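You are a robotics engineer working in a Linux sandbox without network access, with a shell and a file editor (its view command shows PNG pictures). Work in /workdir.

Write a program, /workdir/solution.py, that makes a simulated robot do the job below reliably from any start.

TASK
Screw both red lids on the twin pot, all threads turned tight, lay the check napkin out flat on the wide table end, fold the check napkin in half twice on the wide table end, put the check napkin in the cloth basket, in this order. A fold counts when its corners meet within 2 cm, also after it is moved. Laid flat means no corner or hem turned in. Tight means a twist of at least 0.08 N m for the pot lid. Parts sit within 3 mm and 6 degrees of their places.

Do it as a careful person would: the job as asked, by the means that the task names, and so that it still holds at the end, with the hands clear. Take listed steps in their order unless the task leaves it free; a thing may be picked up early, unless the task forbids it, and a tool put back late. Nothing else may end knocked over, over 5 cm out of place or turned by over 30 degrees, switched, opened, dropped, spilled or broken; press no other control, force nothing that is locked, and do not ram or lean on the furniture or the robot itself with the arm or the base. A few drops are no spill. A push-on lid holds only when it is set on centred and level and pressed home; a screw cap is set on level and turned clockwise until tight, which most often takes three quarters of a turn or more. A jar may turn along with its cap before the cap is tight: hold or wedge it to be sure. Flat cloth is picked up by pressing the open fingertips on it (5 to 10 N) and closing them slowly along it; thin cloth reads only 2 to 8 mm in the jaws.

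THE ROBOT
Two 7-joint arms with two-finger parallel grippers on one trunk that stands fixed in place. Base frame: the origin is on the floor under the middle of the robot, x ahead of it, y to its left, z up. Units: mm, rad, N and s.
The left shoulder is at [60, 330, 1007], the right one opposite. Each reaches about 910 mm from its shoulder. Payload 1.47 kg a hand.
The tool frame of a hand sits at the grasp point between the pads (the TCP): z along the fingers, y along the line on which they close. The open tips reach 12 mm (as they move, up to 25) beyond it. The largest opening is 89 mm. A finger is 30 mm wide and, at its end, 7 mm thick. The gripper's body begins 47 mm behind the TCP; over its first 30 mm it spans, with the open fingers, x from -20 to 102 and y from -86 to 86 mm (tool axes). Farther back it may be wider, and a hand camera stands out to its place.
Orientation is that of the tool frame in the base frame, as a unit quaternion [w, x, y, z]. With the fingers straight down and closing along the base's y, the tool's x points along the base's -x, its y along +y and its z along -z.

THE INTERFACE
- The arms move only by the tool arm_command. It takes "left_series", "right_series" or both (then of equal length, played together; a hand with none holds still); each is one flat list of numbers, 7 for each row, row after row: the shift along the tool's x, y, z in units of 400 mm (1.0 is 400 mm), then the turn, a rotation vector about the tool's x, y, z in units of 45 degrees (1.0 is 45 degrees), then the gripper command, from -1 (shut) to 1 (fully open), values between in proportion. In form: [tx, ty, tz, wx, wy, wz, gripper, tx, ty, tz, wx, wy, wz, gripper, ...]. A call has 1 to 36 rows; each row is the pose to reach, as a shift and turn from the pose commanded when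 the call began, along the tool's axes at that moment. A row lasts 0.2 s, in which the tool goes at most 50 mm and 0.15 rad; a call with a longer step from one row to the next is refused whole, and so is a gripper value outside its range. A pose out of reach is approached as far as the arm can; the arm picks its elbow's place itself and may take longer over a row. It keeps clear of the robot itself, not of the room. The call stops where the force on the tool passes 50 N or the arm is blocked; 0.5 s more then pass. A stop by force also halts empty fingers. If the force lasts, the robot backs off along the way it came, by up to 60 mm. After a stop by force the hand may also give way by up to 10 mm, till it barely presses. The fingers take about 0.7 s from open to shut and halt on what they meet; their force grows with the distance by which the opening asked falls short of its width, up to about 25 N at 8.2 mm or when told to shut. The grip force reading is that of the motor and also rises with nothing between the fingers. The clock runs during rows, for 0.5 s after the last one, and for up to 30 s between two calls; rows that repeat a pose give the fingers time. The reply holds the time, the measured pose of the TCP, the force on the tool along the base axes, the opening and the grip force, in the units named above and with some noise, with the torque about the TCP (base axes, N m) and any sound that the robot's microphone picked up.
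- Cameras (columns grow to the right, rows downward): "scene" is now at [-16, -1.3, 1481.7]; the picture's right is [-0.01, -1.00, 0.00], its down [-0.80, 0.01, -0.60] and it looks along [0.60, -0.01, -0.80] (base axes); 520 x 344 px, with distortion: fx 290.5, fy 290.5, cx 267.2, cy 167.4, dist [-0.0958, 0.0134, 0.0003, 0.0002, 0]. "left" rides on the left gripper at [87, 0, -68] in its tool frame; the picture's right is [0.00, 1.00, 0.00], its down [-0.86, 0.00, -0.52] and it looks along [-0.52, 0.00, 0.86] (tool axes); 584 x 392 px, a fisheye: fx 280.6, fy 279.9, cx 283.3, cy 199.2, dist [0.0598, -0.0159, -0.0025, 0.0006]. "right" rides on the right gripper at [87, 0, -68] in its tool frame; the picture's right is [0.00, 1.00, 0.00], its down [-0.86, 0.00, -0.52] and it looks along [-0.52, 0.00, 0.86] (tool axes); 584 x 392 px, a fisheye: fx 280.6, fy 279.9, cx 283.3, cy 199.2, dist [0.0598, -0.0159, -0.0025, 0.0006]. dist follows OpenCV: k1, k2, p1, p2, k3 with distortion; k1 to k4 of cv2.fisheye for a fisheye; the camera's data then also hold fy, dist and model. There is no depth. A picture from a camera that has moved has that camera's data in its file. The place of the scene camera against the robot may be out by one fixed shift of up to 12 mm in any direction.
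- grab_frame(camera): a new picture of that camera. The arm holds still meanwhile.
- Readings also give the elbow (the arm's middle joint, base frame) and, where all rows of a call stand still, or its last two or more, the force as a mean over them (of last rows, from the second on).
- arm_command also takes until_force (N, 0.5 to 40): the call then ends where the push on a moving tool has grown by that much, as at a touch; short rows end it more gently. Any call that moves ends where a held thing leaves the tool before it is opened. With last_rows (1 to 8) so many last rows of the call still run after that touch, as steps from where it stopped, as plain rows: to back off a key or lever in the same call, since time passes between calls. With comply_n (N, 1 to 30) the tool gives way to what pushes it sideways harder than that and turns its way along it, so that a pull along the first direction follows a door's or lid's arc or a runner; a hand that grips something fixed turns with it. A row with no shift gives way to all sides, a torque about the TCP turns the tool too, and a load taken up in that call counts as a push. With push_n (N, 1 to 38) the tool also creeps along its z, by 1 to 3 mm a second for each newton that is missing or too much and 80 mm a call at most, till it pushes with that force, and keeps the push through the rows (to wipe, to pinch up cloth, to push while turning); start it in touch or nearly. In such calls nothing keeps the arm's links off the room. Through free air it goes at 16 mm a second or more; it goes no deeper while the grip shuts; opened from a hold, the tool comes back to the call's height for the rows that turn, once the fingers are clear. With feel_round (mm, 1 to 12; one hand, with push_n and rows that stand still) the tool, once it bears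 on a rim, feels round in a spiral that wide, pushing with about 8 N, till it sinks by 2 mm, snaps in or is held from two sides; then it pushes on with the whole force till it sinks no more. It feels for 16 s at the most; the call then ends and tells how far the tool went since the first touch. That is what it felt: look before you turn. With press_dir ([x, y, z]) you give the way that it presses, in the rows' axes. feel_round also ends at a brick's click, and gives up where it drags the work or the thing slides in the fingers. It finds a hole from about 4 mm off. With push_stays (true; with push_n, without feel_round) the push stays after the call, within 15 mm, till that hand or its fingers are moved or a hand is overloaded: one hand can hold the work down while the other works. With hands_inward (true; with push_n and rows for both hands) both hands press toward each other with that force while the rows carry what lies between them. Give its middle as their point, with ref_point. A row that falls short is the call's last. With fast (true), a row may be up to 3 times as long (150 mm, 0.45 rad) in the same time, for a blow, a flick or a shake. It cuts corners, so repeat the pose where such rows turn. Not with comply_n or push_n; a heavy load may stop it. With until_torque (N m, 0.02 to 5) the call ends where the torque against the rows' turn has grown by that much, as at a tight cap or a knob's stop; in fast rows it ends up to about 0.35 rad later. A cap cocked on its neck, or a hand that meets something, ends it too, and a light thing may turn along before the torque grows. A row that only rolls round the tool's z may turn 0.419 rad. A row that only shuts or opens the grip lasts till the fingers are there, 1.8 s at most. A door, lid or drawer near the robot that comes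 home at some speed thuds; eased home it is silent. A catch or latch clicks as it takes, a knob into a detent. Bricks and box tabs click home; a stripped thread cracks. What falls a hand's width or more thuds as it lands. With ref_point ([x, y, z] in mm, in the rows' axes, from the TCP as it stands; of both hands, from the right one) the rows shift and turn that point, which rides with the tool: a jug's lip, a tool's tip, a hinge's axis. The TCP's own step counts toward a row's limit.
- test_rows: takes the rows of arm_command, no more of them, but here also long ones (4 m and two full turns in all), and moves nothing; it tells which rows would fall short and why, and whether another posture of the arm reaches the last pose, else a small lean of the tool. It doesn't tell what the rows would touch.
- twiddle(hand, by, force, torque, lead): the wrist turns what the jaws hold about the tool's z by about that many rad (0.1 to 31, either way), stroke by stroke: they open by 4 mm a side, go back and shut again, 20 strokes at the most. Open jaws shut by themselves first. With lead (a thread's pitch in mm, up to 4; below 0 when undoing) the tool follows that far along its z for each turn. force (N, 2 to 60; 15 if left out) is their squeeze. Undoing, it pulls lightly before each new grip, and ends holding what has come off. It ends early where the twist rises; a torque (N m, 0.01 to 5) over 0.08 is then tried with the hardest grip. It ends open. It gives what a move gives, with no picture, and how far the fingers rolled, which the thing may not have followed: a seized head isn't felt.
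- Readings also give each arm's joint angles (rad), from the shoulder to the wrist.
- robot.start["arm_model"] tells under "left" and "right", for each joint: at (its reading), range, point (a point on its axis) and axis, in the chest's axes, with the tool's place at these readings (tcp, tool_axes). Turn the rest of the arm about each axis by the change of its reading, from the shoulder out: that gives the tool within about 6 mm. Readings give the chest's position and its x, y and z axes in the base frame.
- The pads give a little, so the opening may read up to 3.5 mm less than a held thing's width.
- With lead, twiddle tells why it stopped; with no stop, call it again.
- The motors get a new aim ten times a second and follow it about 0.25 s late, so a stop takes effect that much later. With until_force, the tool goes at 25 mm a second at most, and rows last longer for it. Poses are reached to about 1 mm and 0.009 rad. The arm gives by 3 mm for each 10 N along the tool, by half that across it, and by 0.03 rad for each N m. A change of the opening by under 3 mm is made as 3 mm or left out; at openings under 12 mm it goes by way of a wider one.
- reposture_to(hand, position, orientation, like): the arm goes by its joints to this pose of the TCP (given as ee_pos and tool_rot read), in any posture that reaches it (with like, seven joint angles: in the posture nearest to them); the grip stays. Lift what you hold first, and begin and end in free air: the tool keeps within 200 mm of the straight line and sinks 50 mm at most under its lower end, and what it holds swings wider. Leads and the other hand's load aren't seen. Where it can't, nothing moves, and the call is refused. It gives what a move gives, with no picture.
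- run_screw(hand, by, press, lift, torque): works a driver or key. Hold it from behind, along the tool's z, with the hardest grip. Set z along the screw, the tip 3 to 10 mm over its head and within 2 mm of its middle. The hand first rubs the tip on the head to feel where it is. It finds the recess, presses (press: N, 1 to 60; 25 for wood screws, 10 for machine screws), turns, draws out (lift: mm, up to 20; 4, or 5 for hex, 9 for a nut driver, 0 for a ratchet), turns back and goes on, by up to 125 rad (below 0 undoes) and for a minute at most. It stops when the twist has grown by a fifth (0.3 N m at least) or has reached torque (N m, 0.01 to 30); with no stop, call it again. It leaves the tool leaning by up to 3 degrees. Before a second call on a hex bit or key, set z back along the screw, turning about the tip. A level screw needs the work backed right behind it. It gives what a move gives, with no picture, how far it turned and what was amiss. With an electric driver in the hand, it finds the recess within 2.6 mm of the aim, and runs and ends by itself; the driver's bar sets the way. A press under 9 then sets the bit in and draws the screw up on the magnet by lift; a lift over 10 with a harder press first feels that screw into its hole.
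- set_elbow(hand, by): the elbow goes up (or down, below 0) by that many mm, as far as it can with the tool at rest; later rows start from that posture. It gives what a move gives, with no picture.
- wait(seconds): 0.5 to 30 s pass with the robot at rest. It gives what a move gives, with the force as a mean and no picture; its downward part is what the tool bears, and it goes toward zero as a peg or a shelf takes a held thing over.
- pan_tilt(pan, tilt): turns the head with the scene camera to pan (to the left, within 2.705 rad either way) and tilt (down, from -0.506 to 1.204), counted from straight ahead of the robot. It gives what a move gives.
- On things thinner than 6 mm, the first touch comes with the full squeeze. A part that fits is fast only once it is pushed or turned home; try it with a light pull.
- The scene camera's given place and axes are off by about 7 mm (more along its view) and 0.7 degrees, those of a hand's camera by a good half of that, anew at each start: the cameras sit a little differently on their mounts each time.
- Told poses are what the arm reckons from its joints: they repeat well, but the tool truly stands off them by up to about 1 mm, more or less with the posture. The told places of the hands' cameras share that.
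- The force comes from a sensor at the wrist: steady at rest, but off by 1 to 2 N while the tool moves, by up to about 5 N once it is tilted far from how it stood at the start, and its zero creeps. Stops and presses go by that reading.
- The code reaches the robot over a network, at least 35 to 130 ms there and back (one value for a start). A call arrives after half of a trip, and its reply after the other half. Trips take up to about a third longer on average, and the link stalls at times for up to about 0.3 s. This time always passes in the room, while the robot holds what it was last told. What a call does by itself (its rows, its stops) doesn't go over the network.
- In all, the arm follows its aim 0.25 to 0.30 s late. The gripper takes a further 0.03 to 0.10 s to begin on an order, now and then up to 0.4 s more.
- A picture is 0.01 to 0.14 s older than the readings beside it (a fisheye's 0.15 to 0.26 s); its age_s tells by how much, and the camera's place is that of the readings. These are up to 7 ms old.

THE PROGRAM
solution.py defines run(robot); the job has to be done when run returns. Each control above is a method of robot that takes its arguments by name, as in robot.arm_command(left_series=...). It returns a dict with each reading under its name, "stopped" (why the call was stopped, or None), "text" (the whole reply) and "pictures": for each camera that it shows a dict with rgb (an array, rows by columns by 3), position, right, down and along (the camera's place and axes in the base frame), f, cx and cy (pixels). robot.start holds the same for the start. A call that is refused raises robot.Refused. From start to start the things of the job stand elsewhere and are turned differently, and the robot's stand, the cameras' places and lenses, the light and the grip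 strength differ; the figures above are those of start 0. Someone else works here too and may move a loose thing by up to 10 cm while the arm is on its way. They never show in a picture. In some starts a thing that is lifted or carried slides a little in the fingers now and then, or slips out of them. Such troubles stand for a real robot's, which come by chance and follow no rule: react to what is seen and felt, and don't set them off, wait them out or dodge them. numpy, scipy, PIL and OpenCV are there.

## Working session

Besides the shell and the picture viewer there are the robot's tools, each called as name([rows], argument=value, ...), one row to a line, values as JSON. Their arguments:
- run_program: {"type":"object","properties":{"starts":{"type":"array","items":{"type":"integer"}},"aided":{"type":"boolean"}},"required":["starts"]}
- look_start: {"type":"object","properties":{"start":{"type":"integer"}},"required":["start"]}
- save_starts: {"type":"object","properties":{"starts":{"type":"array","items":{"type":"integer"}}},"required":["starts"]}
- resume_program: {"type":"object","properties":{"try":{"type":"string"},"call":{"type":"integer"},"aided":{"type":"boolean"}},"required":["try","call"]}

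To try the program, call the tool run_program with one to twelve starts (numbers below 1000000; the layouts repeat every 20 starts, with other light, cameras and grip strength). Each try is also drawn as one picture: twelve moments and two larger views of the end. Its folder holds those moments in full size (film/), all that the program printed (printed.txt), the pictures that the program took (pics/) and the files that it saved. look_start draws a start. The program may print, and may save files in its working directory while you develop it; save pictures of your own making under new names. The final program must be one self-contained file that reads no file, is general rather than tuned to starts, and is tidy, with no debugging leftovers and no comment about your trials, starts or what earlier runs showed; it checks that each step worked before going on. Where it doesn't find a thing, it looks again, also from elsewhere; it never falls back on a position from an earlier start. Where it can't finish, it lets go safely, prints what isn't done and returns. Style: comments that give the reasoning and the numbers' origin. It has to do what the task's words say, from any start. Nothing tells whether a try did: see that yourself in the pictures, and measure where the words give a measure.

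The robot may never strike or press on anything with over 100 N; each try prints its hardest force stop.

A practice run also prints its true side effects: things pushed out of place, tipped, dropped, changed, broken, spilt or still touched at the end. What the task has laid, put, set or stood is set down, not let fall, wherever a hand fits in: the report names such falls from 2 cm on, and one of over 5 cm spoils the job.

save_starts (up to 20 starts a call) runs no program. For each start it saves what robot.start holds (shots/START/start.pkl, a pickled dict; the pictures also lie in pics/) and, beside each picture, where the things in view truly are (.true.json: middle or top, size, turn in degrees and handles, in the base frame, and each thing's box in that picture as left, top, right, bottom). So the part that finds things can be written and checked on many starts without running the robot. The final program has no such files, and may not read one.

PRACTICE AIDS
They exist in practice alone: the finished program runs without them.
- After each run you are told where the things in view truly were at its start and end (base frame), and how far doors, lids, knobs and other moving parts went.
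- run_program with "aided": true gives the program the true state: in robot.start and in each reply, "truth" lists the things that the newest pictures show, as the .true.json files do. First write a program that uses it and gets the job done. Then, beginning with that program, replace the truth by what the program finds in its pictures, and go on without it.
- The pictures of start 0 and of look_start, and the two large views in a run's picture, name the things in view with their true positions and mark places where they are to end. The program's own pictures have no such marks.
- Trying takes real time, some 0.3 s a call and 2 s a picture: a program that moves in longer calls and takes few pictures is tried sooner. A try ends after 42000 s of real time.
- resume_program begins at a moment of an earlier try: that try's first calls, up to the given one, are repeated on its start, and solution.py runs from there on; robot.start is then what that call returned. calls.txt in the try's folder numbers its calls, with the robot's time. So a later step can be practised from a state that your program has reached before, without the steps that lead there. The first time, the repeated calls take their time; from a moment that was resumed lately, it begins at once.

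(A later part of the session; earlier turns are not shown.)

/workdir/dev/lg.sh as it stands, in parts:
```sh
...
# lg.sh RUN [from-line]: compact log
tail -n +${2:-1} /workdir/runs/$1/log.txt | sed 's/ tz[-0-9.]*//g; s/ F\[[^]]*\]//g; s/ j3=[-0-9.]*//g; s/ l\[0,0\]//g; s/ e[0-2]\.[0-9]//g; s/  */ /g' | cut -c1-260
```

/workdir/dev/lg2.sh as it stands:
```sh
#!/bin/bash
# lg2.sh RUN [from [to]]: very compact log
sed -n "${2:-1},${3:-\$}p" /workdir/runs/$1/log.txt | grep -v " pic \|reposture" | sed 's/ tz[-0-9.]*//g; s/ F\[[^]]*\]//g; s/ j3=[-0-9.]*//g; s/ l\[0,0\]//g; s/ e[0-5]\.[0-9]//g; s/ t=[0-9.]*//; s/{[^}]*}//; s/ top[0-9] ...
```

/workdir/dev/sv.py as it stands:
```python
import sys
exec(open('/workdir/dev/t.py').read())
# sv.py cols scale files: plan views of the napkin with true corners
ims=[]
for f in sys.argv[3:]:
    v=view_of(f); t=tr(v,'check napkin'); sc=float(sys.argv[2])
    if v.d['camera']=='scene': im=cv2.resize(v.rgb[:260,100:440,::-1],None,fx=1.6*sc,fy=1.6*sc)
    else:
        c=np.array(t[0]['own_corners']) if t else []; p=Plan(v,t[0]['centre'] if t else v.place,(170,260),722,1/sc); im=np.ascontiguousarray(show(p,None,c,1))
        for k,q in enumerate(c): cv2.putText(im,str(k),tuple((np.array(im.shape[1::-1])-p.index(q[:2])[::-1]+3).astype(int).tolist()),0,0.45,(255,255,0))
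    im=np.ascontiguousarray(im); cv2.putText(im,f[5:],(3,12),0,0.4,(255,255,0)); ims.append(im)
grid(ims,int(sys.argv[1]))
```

run_program(starts=[41,42,45,20,23,24,33,36], aided=true)

```text
start 41: the program ran to its end; ended at 89 s after 31 calls; force stops 0; side effects: cover cloth is still touched; picture: runs/035_start41/film.png
truly, at the start (base frame, mm): twin pot middle [733.0, -419.0, 759.0], turned -90.0 degrees; pot lid middle [627.0, -375.0, 731.0], turned -90.0 degrees; pot lid middle [628.0, -465.0, 731.0], turned -90.0 degrees; check napkin middle [731.0, -79.0, 739.0], its own corners [[668.0, -26.0, 724.0], [710.0, -160.0, 731.0], [683.0, -190.0, 738.0], [775.0, -6.0, 721.0]], 30% lying open; wide table end top [715.0, -100.0, 720.0], turned 90.0 degrees; cloth basket top [667.0, 238.0, 724.0], turned -89.0 degrees; cloth basket middle [667.0, 238.0, 737.0], turned -89.0 degrees
truly, at the end (base frame, mm): twin pot middle [733.0, -419.0, 759.0], turned -90.0 degrees; pot lid middle [627.0, -375.0, 731.0], turned -90.0 degrees; pot lid middle [628.0, -465.0, 731.0], turned -90.0 degrees; check napkin middle [762.0, 16.0, 780.0], its own corners [[719.0, 78.0, 721.0], [748.0, 129.0, 811.0], [710.0, -107.0, 722.0], [702.0, -86.0, 729.0]], 18% lying open; wide table end top [715.0, -100.0, 720.0], turned 90.0 degrees; cloth basket top [667.0, 238.0, 724.0], turned -89.0 degrees; cloth basket middle [667.0, 238.0, 737.0], turned -89.0 degrees; wide bowl middle [1062.0, 24.0, 761.0], turned 90.0 degrees; ribbed bowl middle [1070.0, 179.0, 761.0], turned 90.0 degrees; pastry brush middle [845.0, 440.0, 726.0], turned -94.0 degrees; pot tray middle [678.0, -420.0, 726.0], turned -90.0 degrees
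overhang 30
SETBACK no place to pinch the napkin
88.8 636

start 42: the program ran to its end; ended at 115 s after 40 calls; force stops 0; side effects: cover cloth is still touched; picture: runs/035_start42/film.png
truly, at the start (base frame, mm): twin pot middle [538.0, -239.0, 759.0], turned -95.0 degrees; pot lid middle [438.0, -185.0, 731.0], turned -95.0 degrees; pot lid middle [429.0, -274.0, 731.0], turned -95.0 degrees; check napkin middle [531.0, 70.0, 739.0], its own corners [[468.0, 124.0, 724.0], [510.0, -10.0, 731.0], [483.0, -41.0, 738.0], [575.0, 144.0, 721.0]], 30% lying open; wide table end top [515.0, 50.0, 720.0], turned 90.0 degrees; cloth basket top [478.0, 393.0, 724.0], turned -101.0 degrees; cloth basket middle [478.0, 393.0, 737.0], turned -101.0 degrees; pot tray middle [483.0, -234.0, 726.0], turned -95.0 degrees; pastry brush middle [645.0, 590.0, 726.0], turned -94.0 degrees
truly, at the end (base frame, mm): twin pot middle [538.0, -239.0, 759.0], turned -95.0 degrees; pot lid middle [438.0, -185.0, 731.0], turned -95.0 degrees; pot lid middle [429.0, -274.0, 731.0], turned -95.0 degrees; check napkin middle [292.0, 53.0, 1006.0], its own corners [[273.0, -110.0, 1116.0], [277.0, 178.0, 1134.0], [306.0, 231.0, 879.0], [315.0, -145.0, 903.0]], 19% lying open; wide table end top [515.0, 50.0, 720.0], turned 90.0 degrees; cloth basket top [482.0, 423.0, 724.0], turned -100.0 degrees
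overhang 15
SETBACK the napkin is not in the fingers
114.7 748

start 45: the program ran to its end; ended at 65 s after 24 calls; force stops 1, the hardest at 62 N; side effects: cover cloth is still touched; picture: runs/035_start45/film.png
truly, at the start (base frame, mm): twin pot middle [594.0, -239.0, 759.0], turned -90.0 degrees; pot lid middle [489.0, -194.0, 731.0], turned -90.0 degrees; pot lid middle [489.0, -284.0, 731.0], turned -90.0 degrees; check napkin middle [581.0, 70.0, 739.0], its own corners [[518.0, 124.0, 724.0], [560.0, -10.0, 731.0], [533.0, -41.0, 738.0], [625.0, 144.0, 721.0]], 30% lying open; wide table end top [565.0, 50.0, 720.0], turned 90.0 degrees; cloth basket top [500.0, 425.0, 724.0], turned -94.0 degrees; pot tray middle [539.0, -239.0, 726.0], turned -90.0 degrees; cloth basket middle [500.0, 425.0, 737.0], turned -94.0 degrees
truly, at the end (base frame, mm): twin pot middle [594.0, -239.0, 759.0], turned -90.0 degrees; pot lid middle [489.0, -194.0, 731.0], turned -90.0 degrees; pot lid middle [489.0, -284.0, 731.0], turned -90.0 degrees; check napkin middle [597.0, 5.0, 742.0], its own corners [[607.0, 231.0, 721.0], [495.0, -74.0, 731.0], [633.0, -132.0, 801.0], [564.0, 130.0, 729.0]], 30% lying open; wide table end top [565.0, 50.0, 720.0], turned 90.0 degrees; cloth basket top [500.0, 425.0, 724.0], turned -94.0 degrees; pot tray middle [539.0, -239.0, 726.0], turned -90.0 degrees; square plate middle [930.0, -51.0, 738.0], turned 90.0 degrees; food container middle [660.0, -540.0, 746.0], turned 94.0 degrees; wide bowl middle [912.0, 174.0, 761.0], turned 90.0 degrees; dish cloth middle [481.0, -551.0, 723.0], its own corners [[544.0, -607.0, 721.0], [545.0, -600.0, 723.0], [542.0, -600.0, 724.0], [539.0, -605.0, 725.0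]], 27% lying open
overhang 30
SETBACK stopped in row 9 (right hand): the force on the tool passed its limit at 62 N (the readings are from after the stop) (hand on the other arm); the commanded pose is now the measured one
65.1 436

start 20: the program ran to its end; ended at 111 s after 38 calls; force stops 0; side effects: cover cloth is still touched; picture: runs/035_start20/film.png
truly, at the start (base frame, mm): twin pot middle [602.0, -281.0, 759.0], turned -98.0 degrees; pot lid middle [504.0, -222.0, 731.0], turned -98.0 degrees; pot lid middle [491.0, -311.0, 731.0], turned -98.0 degrees; check napkin middle [581.0, 20.0, 739.0], its own corners [[518.0, 74.0, 724.0], [560.0, -60.0, 731.0], [533.0, -91.0, 738.0], [625.0, 94.0, 721.0]], 30% lying open; wide table end top [565.0, 0.0, 720.0], turned 90.0 degrees; cloth basket top [538.0, 342.0, 724.0], turned -94.0 degrees; cloth basket middle [538.0, 342.0, 737.0], turned -94.0 degrees; pot tray middle [547.0, -274.0, 726.0], turned -98.0 degrees
truly, at the end (base frame, mm): twin pot middle [602.0, -281.0, 759.0], turned -98.0 degrees; pot lid middle [504.0, -222.0, 731.0], turned -98.0 degrees; pot lid middle [491.0, -311.0, 731.0], turned -98.0 degrees; check napkin middle [602.0, 110.0, 781.0], its own corners [[517.0, 181.0, 721.0], [593.0, 226.0, 928.0], [629.0, 227.0, 721.0], [507.0, -82.0, 732.0]], 29% lying open; wide table end top [565.0, 0.0, 720.0], turned 90.0 degrees; cloth basket top [540.0, 371.0, 724.0], turned -94.0 degrees; cloth basket middle [540.0, 371.0, 737.0], turned -94.0 degrees; wide bowl middle [912.0, 124.0, 761.0], turned 90.0 degrees; ribbed bowl middle [920.0, 279.0, 761.0], turned 90.0 degrees; pastry brush middle [695.0, 540.0, 726.0], turned -94.0 degrees; pot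 tray middle [547.0, -274.0, 726.0], turned -98.0 degrees
overhang 15
SETBACK the arm fell short
110.9 751

start 23: the program ran to its end; ended at 68 s after 22 calls; force stops 0; side effects: cover cloth is still touched; picture: runs/035_start23/film.png
truly, at the start (base frame, mm): twin pot middle [687.0, -292.0, 759.0], turned -94.0 degrees; pot lid middle [586.0, -240.0, 731.0], turned -94.0 degrees; pot lid middle [579.0, -330.0, 731.0], turned -94.0 degrees; check napkin middle [681.0, 21.0, 739.0], its own corners [[618.0, 74.0, 724.0], [660.0, -60.0, 731.0], [633.0, -90.0, 738.0], [725.0, 94.0, 721.0]], 30% lying open; wide table end top [665.0, 0.0, 720.0], turned 90.0 degrees; cloth basket top [609.0, 397.0, 724.0], turned -94.0 degrees; cloth basket middle [609.0, 397.0, 737.0], turned -94.0 degrees; dish cloth middle [581.0, -601.0, 723.0], its own corners [[644.0, -657.0, 721.0], [645.0, -650.0, 723.0], [642.0, -650.0, 724.0], [639.0, -655.0, 725.0]], 27% lying open; food container middle [760.0, -590.0, 746.0], turned 94.0 degrees
truly, at the end (base frame, mm): twin pot middle [687.0, -292.0, 759.0], turned -94.0 degrees; pot lid middle [586.0, -240.0, 731.0], turned -94.0 degrees; pot lid middle [579.0, -330.0, 731.0], turned -94.0 degrees; check napkin middle [716.0, 22.0, 741.0], its own corners [[663.0, 246.0, 724.0], [691.0, -15.0, 721.0], [705.0, -168.0, 824.0], [722.0, 135.0, 725.0]], 33% lying open; wide table end top [665.0, 0.0, 720.0], turned 90.0 degrees; cloth basket top [609.0, 397.0, 724.0], turned -94.0 degrees; pot tray middle [632.0, -288.0, 726.0], turned -94.0 degrees; square plate middle [1030.0, -101.0, 738.0], turned 90.0 degrees; wide bowl middle [1012.0, 124.0, 761.0], turned 90.0 degrees
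overhang 15
SETBACK no place to pinch the napkin
67.8 500

start 24: the program ran to its end; ended at 180 s after 65 calls; force stops 0; side effects: cover cloth is still touched; picture: runs/035_start24/film.png
truly, at the start (base frame, mm): twin pot middle [580.0, -205.0, 759.0], turned -86.0 degrees; pot lid middle [472.0, -168.0, 731.0], turned -86.0 degrees; pot lid middle [479.0, -258.0, 731.0], turned -86.0 degrees; check napkin middle [581.0, 120.0, 739.0], its own corners [[518.0, 174.0, 724.0], [560.0, 40.0, 731.0], [533.0, 9.0, 738.0], [625.0, 194.0, 721.0]], 30% lying open; wide table end top [565.0, 100.0, 720.0], turned 90.0 degrees; cloth basket top [519.0, 438.0, 724.0], turned -85.0 degrees; cloth basket middle [519.0, 438.0, 737.0], turned -85.0 degrees; pot tray middle [525.0, -209.0, 726.0], turned -86.0 degrees
truly, at the end (base frame, mm): twin pot middle [580.0, -205.0, 759.0], turned -86.0 degrees; pot lid middle [472.0, -168.0, 731.0], turned -86.0 degrees; pot lid middle [479.0, -258.0, 731.0], turned -86.0 degrees; check napkin middle [600.0, 53.0, 745.0], its own corners [[537.0, 141.0, 721.0], [511.0, -114.0, 738.0], [595.0, -105.0, 824.0], [603.0, 161.0, 727.0]], 44% lying open; wide table end top [565.0, 100.0, 720.0], turned 90.0 degrees; cloth basket top [518.0, 453.0, 724.0], turned -85.0 degrees; pot tray middle [525.0, -209.0, 726.0], turned -86.0 degrees; square plate middle [930.0, -1.0, 738.0], turned 90.0 degrees; food container middle [660.0, -490.0, 746.0], turned 94.0 degrees; dish cloth middle [481.0, -501.0, 723.0], its own corners [[544.0, -557.0, 721.0], [545.0, -550.0, 723.0], [542.0, -550.0, 724.0], [539.0, -555.0, 725.0]], 27% lying open; wide bowl middle [912.0, 224.0, 761.0], turned 90.0 degrees
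overhang 30
SETBACK the arm fell short
180.4 1237

start 33: the program ran to its end; ended at 76 s after 25 calls; force stops 0; side effects: cover cloth is still touched; picture: runs/035_start33/film.png
truly, at the start (base frame, mm): twin pot middle [536.0, -323.0, 759.0], turned -87.0 degrees; pot lid middle [429.0, -284.0, 731.0], turned -87.0 degrees; pot lid middle [434.0, -374.0, 731.0], turned -87.0 degrees; check napkin middle [531.0, 20.0, 739.0], its own corners [[468.0, 74.0, 724.0], [510.0, -60.0, 731.0], [483.0, -91.0, 738.0], [575.0, 94.0, 721.0]], 30% lying open; wide table end top [515.0, 0.0, 720.0], turned 90.0 degrees; cloth basket top [476.0, 331.0, 724.0], turned -88.0 degrees; cloth basket middle [476.0, 331.0, 737.0], turned -88.0 degrees; pot tray middle [481.0, -326.0, 726.0], turned -87.0 degrees
truly, at the end (base frame, mm): twin pot middle [536.0, -323.0, 759.0], turned -87.0 degrees; pot lid middle [429.0, -284.0, 731.0], turned -87.0 degrees; pot lid middle [434.0, -374.0, 731.0], turned -87.0 degrees; check napkin middle [541.0, -70.0, 739.0], its own corners [[617.0, 149.0, 731.0], [455.0, -111.0, 730.0], [572.0, -180.0, 820.0], [507.0, 46.0, 730.0]], 29% lying open; wide table end top [515.0, 0.0, 720.0], turned 90.0 degrees; cloth basket top [476.0, 331.0, 724.0], turned -88.0 degrees; pot tray middle [481.0, -326.0, 726.0], turned -87.0 degrees; square plate middle [880.0, -101.0, 738.0], turned 90.0 degrees; food container middle [610.0, -590.0, 746.0], turned 94.0 degrees; wide bowl middle [862.0, 124.0, 761.0], turned 90.0 degrees; cloth basket middle [476.0, 331.0, 737.0], turned -88.0 degrees; dish cloth middle [431.0, -601.0, 723.0], its own corners [[494.0, -657.0, 721.0], [495.0, -650.0, 723.0], [492.0, -650.0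, 724.0], [489.0, -655.0, 725.0]], 27% lying open
overhang 15
SETBACK the napkin is not in the fingers
75.9 553

start 36: the program ran to its end; ended at 100 s after 34 calls; force stops 0; side effects: cover cloth is still touched; picture: runs/035_start36/film.png
truly, at the start (base frame, mm): twin pot middle [533.0, -192.0, 759.0], turned -86.0 degrees; pot lid middle [425.0, -155.0, 731.0], turned -86.0 degrees; pot lid middle [432.0, -245.0, 731.0], turned -86.0 degrees; check napkin middle [531.0, 120.0, 739.0], its own corners [[468.0, 174.0, 724.0], [510.0, 40.0, 731.0], [483.0, 9.0, 738.0], [575.0, 194.0, 721.0]], 30% lying open; wide table end top [515.0, 100.0, 720.0], turned 90.0 degrees; cloth basket top [443.0, 497.0, 724.0], turned -91.0 degrees; pot tray middle [478.0, -197.0, 726.0], turned -86.0 degrees; cloth basket middle [443.0, 497.0, 737.0], turned -91.0 degrees
truly, at the end (base frame, mm): twin pot middle [533.0, -192.0, 759.0], turned -86.0 degrees; pot lid middle [425.0, -155.0, 731.0], turned -86.0 degrees; pot lid middle [432.0, -245.0, 731.0], turned -86.0 degrees; check napkin middle [527.0, 227.0, 767.0], its own corners [[447.0, 266.0, 721.0], [548.0, 334.0, 920.0], [565.0, 387.0, 721.0], [431.0, 33.0, 721.0]], 27% lying open; wide table end top [515.0, 100.0, 720.0], turned 90.0 degrees; cloth basket top [443.0, 497.0, 724.0], turned -91.0 degrees; cloth basket middle [443.0, 497.0, 737.0], turned -91.0 degrees; wide bowl middle [862.0, 223.0, 761.0], turned 90.0 degrees; ribbed bowl middle [870.0, 379.0, 761.0], turned 90.0 degrees; pastry brush middle [645.0, 640.0, 726.0], turned -94.0 degrees; pastry wrapper middle [898.0, 238.0, 730.0], its own corners [[917.0, 218.0, 740.0], [908.0, 261.0, 747.0], [881.0, 257.0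, 724.0], [881.0, 212.0, 724.0]], 93% lying open; pot tray middle [478.0, -197.0, 726.0], turned -86.0 degrees
overhang 30
SETBACK the napkin is not in the fingers
99.6 671
```

```bash
cd /workdir; for s in 41 42 45 20 23 24 33 36; do echo == $s; grep "HANG\|GOAL\|PRINT\|>>\|short\|stopped" runs/035_start$s/log.txt | sed 's/ F\[[^]]*\]//g; s/ tz[-0-9.]*//g; s/|.*//' | cut -c1-260 | tr '\n' ';' | sed 's/>> take_next_corner;/\n  /g; s/>> //g'; echo; done
```

```text
== 41
PRINT overhang 30;make_room;take_both_ends;GOAL right [683, -189] -> [717, -179] 255;GOAL left [584, -65] -> [602, -95] 240;HANG 427  l:c0@31 r:c2@21;
  GOAL left [689, -116] -> [713, -104] 165;HANG 256  l:c1@121 r:c2@21;
  PRINT SETBACK no place to pinch the napkin;PRINT 88.8 636;
== 42
PRINT overhang 15;make_room;take_both_ends;GOAL right [482, -41] -> [516, -31] 255;GOAL left [391, 60] -> [399, 34] 240;HANG 415  l:c0@38 r:c2@19;
  GOAL left [487, -44] -> [523, -40] 180;HANG 185  l:c1@40 r:c2@18;
  GOAL right [354, 89] -> [386, 87] 225;PRINT SETBACK the napkin is not in the fingers;PRINT 114.7 748;
== 45
PRINT overhang 30;make_room;take_both_ends;GOAL right [532, -40] -> [560, -20] 330;GOAL left [554, 79] -> [542, 37] 165;HANG 361  l:c0@36 r:c2@23;
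  GOAL left [500, -61] -> [528, -51] 150;#24 t=65.1 L[531,-57,87] y148 l[9,-6] e82.6 op32.0 j3=0.3   stopped in row 9 (right hand): the force on the tool passed its limit at 62 N (the readings are from after the stop) (hand on the other arm); the commanded pose is now the measured one  ;PRINT SETBACK stopped in row 9 (right hand): the force on the tool passed its limit at 62 N (the readings are from after the stop) (hand on the other arm); the commanded pose is now the measured one;PRINT 65.1 436;
== 20
PRINT overhang 15;make_room;take_both_ends;GOAL right [532, -91] -> [562, -69] 330;GOAL left [568, 30] -> [546, -8] 120;HANG 380  l:c0@36 r:c2@26;
  GOAL left [507, -91] -> [535, -101] 210;HANG 166  l:c1@30 r:c2@27;
  GOAL right [520, 181] -> [544, 161] 90;#38 t=110.9 R[544,160,67] y90 l[0,0] e61.7 op31.6 j3=-0.3   the arm fell short ['right hand out of reach, approached as far as the arm can: row 15 (row 15: the arm would meet the other arm; short by 10.0 mm and 0.0 rad)'] ;PRINT SETBACK the arm fell short;PRINT 110.9 751;
== 23
PRINT overhang 15;make_room;take_both_ends;GOAL right [634, -90] -> [668, -80] 255;GOAL left [550, 22] -> [552, -6] 240;HANG 401  l:c0@42 r:c2@21;
  PRINT SETBACK no place to pinch the napkin;PRINT 67.8 500;
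== 24
PRINT overhang 30;make_room;take_both_ends;GOAL right [532, 9] -> [566, 19] 255;GOAL left [507, 85] -> [507, 67] 270;HANG 406  l:c3@96 r:c2@20;
  GOAL left [526, 5] -> [554, 13] 240;HANG 212  l:c1@94 r:c2@20;
  GOAL right [483, 305] -> [505, 281] 195;HANG 304  l:c1@87 r:c0@28;
  GOAL left [443, -97] -> [461, -77] 255;HANG 196  l:c3@26 r:c0@25;
  GOAL right [462, 229] -> [492, 221] 105;HANG 313  l:c3@26 r:c2@22;
  GOAL left [511, -125] -> [529, -93] -15;#65 t=180.4 L[496,-58,107] y43 l[4,0] e112.7 op46.8 j3=-0.5   the arm fell short ['left hand out of reach, approached as far as the arm can: row 20 (row 20: the arm would meet the other arm; short by 6.0 mm and 0.122 rad)'] ;PRINT SETBACK the arm fell short;PRINT 180.4 1237;
== 33
PRINT overhang 15;make_room;take_both_ends;GOAL right [483, -89] -> [511, -69] 330;GOAL left [516, 0] -> [502, -44] 135;HANG 368  l:c0@50 r:c2@24;
  GOAL left [464, -109] -> [494, -109] 300;PRINT SETBACK the napkin is not in the fingers;PRINT 75.9 553;
== 36
PRINT overhang 30;make_room;take_both_ends;GOAL right [483, 11] -> [513, 31] 330;GOAL left [522, 134] -> [506, 94] 135;HANG 383  l:c0@35 r:c2@25;
  GOAL left [458, 30] -> [484, 16] 210;HANG 166  l:c1@25 r:c2@26;
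  GOAL right [471, 265] -> [493, 243] 75;PRINT SETBACK the napkin is not in the fingers;PRINT 99.6 671;
```

```bash
cd /workdir && F=""; for s in 41 42 45 20 23 24 33 36; do n=$(sed -n '/>> take_next_corner/,$p' runs/035_start$s/log.txt | grep -m1 " pic " | sed 's/#\([0-9]*\).*/\1/'); F="$F $(ls runs/035_start$s/v0${n}_*.pkl)"; done; python3 dev/sv.py 4 0.72 $F; dev/lg2.sh 035_start45 | tail -9;  dev/lg2.sh 035_start33 | tail -8; dev/lg2.sh 035_start41 | tail -18
```

```text
>> take_next_corner
#19 L[613,297,110] y183 op2.4 R[613,-55,110] y225 op2.4 | [[584,319,827],[516,4,732],[616,-32,829],[549,224,729]] o0.24
#20 L[613,298,110] y183 op46.1 | [[603,307,721],[513,-5,731],[620,-37,817],[560,203,729]] o0.27
#21 R[615,-119,110] y225 op2.4 L[613,338,180] y183 op46.1 | [[608,248,721],[497,-60,731],[622,-101,817],[563,146,729]] o0.28
#22 L[422,0,150] y180 l[12,0] op88.8 | [[608,248,721],[497,-60,731],[622,-101,816],[563,146,729]] o0.28
GOAL left [500, -61] -> [528, -51] 150
#24 L[531,-57,87] y148 l[9,-6] e82.6 op32.0 stopped in row 9 (right hand): the force on the tool passed its limit at 62 N (the readings are from after the stop) (hand on the other arm); the commanded 
PRINT SETBACK stopped in row 9 (right hand): the force on the tool passed its limit at 62 N (the readings are from after the stop) (hand on the other arm); the commanded pose is now the measured one
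PRINT 65.1 436
#20 L[566,220,111] y155 op45.5 | [[617,213,730],[465,-63,732],[572,-121,819],[510,105,730]] o0.29
#21 R[566,-201,110] y225 op2.3 L[566,259,180] y155 op45.5 | [[617,167,731],[462,-108,732],[572,-180,820],[510,61,730]] o0.3
#22 L[373,-80,152] y180 l[12,0] op88.7 
GOAL left [464, -109] -> [494, -109] 300
#24 L[494,-109,5] y300 op32.4 | [[617,163,731],[462,-109,731],[572,-180,820],[509,56,730]] o0.3
#25 L[497,-110,1] y300 op0.0 | [[617,149,731],[455,-111,730],[572,-180,820],[507,46,730]] o0.29
PRINT SETBACK the napkin is not in the fingers
PRINT 75.9 553
>> take_next_corner
#18 L[762,146,110] y234 l[8,0] op1.6 R[763,-271,111] y225 l[4,0] op2.0 | [[753,153,801],[754,-147,720],[749,-285,822],[661,24,729]] o0.25
#19 L[762,146,111] y234 l[8,0] op45.6 | [[739,133,755],[752,-165,727],[749,-286,822],[665,7,729]] o0.28
#20 R[763,-302,110] y225 l[2,0] op2.0 L[762,186,181] y234 l[8,0] op45.6 | [[771,110,730],[747,-194,726],[749,-317,823],[670,-16,729]] o0.3
#21 L[570,-184,152] y180 l[12,0] op88.8 | [[771,110,730],[747,-194,726],[749,-317,823],[670,-16,729]] o0.31
GOAL left [689, -116] -> [713, -104] 165
#23 L[713,-105,10] y165 l[21,-6] op32.4 
#24 L[718,-107,6] y165 l[22,-6] e6.7 op1.6 | [[767,107,727],[741,-194,725],[749,-317,823],[667,-29,729]] o0.3
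#25 L[495,-5,406] y152 op1.6 R[493,-221,410] y212 op2.0 | [[433,-16,872],[479,-44,1010],[477,-232,1123],[493,-114,784]] o0.12
#26 L[495,15,407] y152 e118.4 op1.6 R[493,-241,410] y212 e117.9 op2.0 ASKED | [[431,21,872],[485,-57,1030],[476,-252,1123],[491,-126,793]] o0.1
HANG 256 l:c1@121 r:c2@21
>> take_next_corner
#27 L[763,-38,214] y152 l[30,0] op1.6 R[764,-285,215] y212 l[8,0] op2.0 | [[743,-7,721],[761,-105,827],[749,-296,926],[697,-163,729]] o0.22
#28 R[764,-286,216] y212 l[8,0] op46.0 | [[726,33,721],[762,22,814],[719,-187,721],[698,-135,729]] o0.2
#29 L[763,77,214] y152 l[18,0] op1.6 R[764,-326,286] y212 l[12,0] op46.0 | [[719,78,721],[745,130,812],[710,-107,722],[702,-86,729]] o0.18
#30 R[571,-43,151] y180 l[12,0] op88.8 | [[719,78,721],[748,128,811],[710,-107,722],[702,-86,729]] o0.18
PRINT SETBACK no place to pinch the napkin
PRINT 88.8 636
```

View /tmp/m.png

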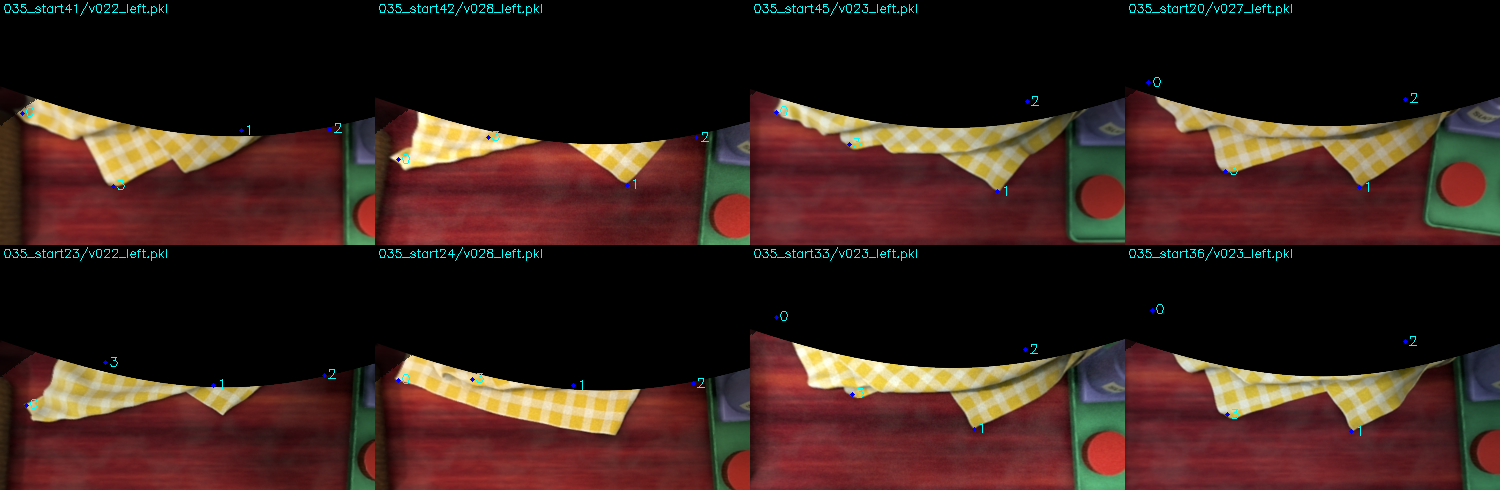

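```bash
cd /workdir && dev/lg2.sh 035_start24 | sed -n '28,66p' | cut -c1-165;  dev/lg2.sh 035_start36 | tail -12 | cut -c1-165
```

```text
#26 R[613,-97,109] y225 op1.9 L[614,382,181] y278 op45.6 | [[600,309,723],[592,65,721],[595,-101,822],[601,206,721]] o0.38
#27 L[421,22,152] y180 l[12,0] op88.7 
GOAL left [526, 5] -> [554, 13] 240
#29 L[555,13,5] y240 op32.5 | [[600,309,723],[591,65,721],[595,-101,822],[601,206,721]] o0.38
#30 L[556,13,1] y240 op6.5 | [[596,301,723],[594,59,721],[595,-101,822],[601,197,721]] o0.37
#31 L[343,167,408] y213 op1.6 R[343,17,409] y198 op1.9 | [[270,159,836],[304,178,1048],[326,20,1120],[393,97,780]] o0.11
#32 L[344,199,409] y213 e140.3 op1.9 R[343,-13,410] y198 e140.4 op1.9 ASKED | [[339,269,832],[311,182,1043],[324,-7,1125],[344,100,814]] o0.11
HANG 212 l:c1@94 r:c2@20
>> take_next_corner
#33 L[612,143,215] y213 op1.6 R[613,-59,214] y198 op1.9 | [[556,237,721],[580,135,848],[595,-53,929],[524,47,721]] o0.25
#34 R[613,-59,214] y198 op45.6 | [[546,245,721],[540,170,874],[586,71,721],[521,47,721]] o0.24
#35 L[613,283,214] y213 op1.6 R[612,-98,284] y198 op45.6 | [[480,306,721],[549,300,864],[586,172,721],[543,100,721]] o0.27
#36 R[421,163,151] y180 l[12,0] op88.7 | [[480,306,721],[551,311,869],[586,172,721],[543,100,721]] o0.27
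GOAL right [483, 305] -> [505, 281] 195
#38 R[506,282,11] y195 l[18,5] op32.5 | [[480,306,721],[570,307,861],[586,172,721],[543,100,721]] o0.27
#39 R[510,285,5] y195 l[18,5] e7.8 op1.9 | [[487,294,720],[577,309,860],[582,182,721],[540,111,721]] o0.25
#40 L[342,206,409] y290 op1.6 R[343,-18,407] y225 op1.9 | [[324,-36,1116],[344,140,1055],[352,218,875],[282,-61,904]] o0.15
#41 L[343,246,410] y290 e93.6 op1.6 R[343,-59,409] y225 e94.7 op1.9 ASKED | [[319,-69,1121],[402,243,1067],[337,241,877],[313,-77,900]] o0.13
HANG 304 l:c1@87 r:c0@28
>> take_next_corner
#42 L[614,290,110] y290 op1.6 R[614,-4,111] y225 op1.9 | [[595,-21,820],[657,257,757],[435,271,722],[448,-28,721]] o0.56
#43 L[613,290,109] y290 op45.9 | [[595,-22,819],[658,272,721],[448,274,725],[445,-29,721]] o0.6
#44 R[613,-97,110] y225 op1.9 L[613,330,180] y290 op45.9 | [[593,-114,819],[688,199,721],[480,207,728],[432,-91,721]] o0.63
#45 L[420,22,152] y180 l[12,0] op88.7 | [[594,-114,819],[688,199,721],[480,207,728],[432,-91,721]] o0.63
GOAL left [443, -97] -> [461, -77] 255
#47 L[461,-76,5] y255 op31.9 | [[594,-114,819],[688,199,721],[480,207,728],[431,-92,721]] o0.63
#48 L[462,-78,1] y255 op1.9 | [[594,-114,819],[688,199,721],[479,203,728],[444,-98,721]] o0.61
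#49 L[343,181,408] y172 op1.9 R[341,5,409] y142 op1.9 | [[329,27,1122],[347,-8,767],[349,247,776],[322,188,1116]] o0.15
#50 L[344,191,409] y172 e148.5 op1.9 R[343,-5,409] y142 e148.3 op1.9 ASKED | [[335,19,1129],[353,-1,761],[383,257,776],[322,198,1116]] o0.11
HANG 196 l:c3@26 r:c0@25
>> take_next_corner
#51 L[613,135,215] y172 op1.9 R[613,-50,216] y142 op1.9 | [[602,-26,930],[486,-64,721],[487,208,728],[592,143,923]] o0.4
#52 R[613,-50,215] y142 op45.9 | [[599,156,721],[488,-64,721],[484,209,728],[592,143,923]] o0.43
#53 L[613,283,214] y172 op1.9 R[613,-90,284] y142 op45.9 | [[559,277,721],[547,-24,721],[461,231,727],[592,290,922]] o0.37
#54 R[420,163,152] y180 l[12,0] op88.7 | [[559,277,721],[547,-24,721],[461,231,727],[592,291,922]] o0.37
GOAL right [462, 229] -> [492, 221] 105
#56 R[493,221,5] y105 op31.9 | [[559,277,721],[547,-24,721],[460,231,724],[592,290,922]] o0.37
#57 R[494,223,1] y105 op1.9 | [[544,286,725],[543,-9,721],[476,237,720],[592,290,922]] o0.36
#58 L[343,215,410] y235 op1.9 R[341,-28,405] y168 op1.9 | [[300,36,1095],[366,-91,937],[322,-36,1119],[328,199,1117]] o0.24
#27 L[296,216,408] y161 e164.2 op2.2 R[298,51,411] y176 e162.8 op2.5 ASKED | [[354,250,768],[281,234,1120],[319,59,1117],[219,66,791]] o0.11
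HANG 166 l:c1@25 r:c2@26
>> take_next_corner
#28 L[568,163,215] y161 op2.2 R[567,6,216] y176 op2.5 | [[480,248,721],[553,180,927],[588,10,920],[401,0,729]] o0.37
#29 R[567,6,215] y176 op45.7 | [[479,250,721],[553,180,927],[570,267,742],[407,-3,729]] o0.36
#30 L[566,324,215] y161 op2.2 R[567,-35,285] y176 op45.7 | [[465,265,721],[550,339,923],[578,366,721],[424,27,723]] o0.25
#31 R[375,204,150] y180 l[12,0] op88.9 | [[465,265,721],[551,339,923],[578,366,721],[424,27,723]] o0.25
GOAL right [471, 265] -> [493, 243] 75
#33 R[494,244,9] y75 l[2,6] op32.4 | [[466,267,721],[550,337,921],[575,379,721],[426,36,722]] o0.26
#34 R[495,246,3] y75 l[2,6] e6.1 op0.0 | [[447,266,721],[548,334,920],[565,387,721],[431,33,721]] o0.27
PRINT SETBACK the napkin is not in the fingers
PRINT 99.6 671
```

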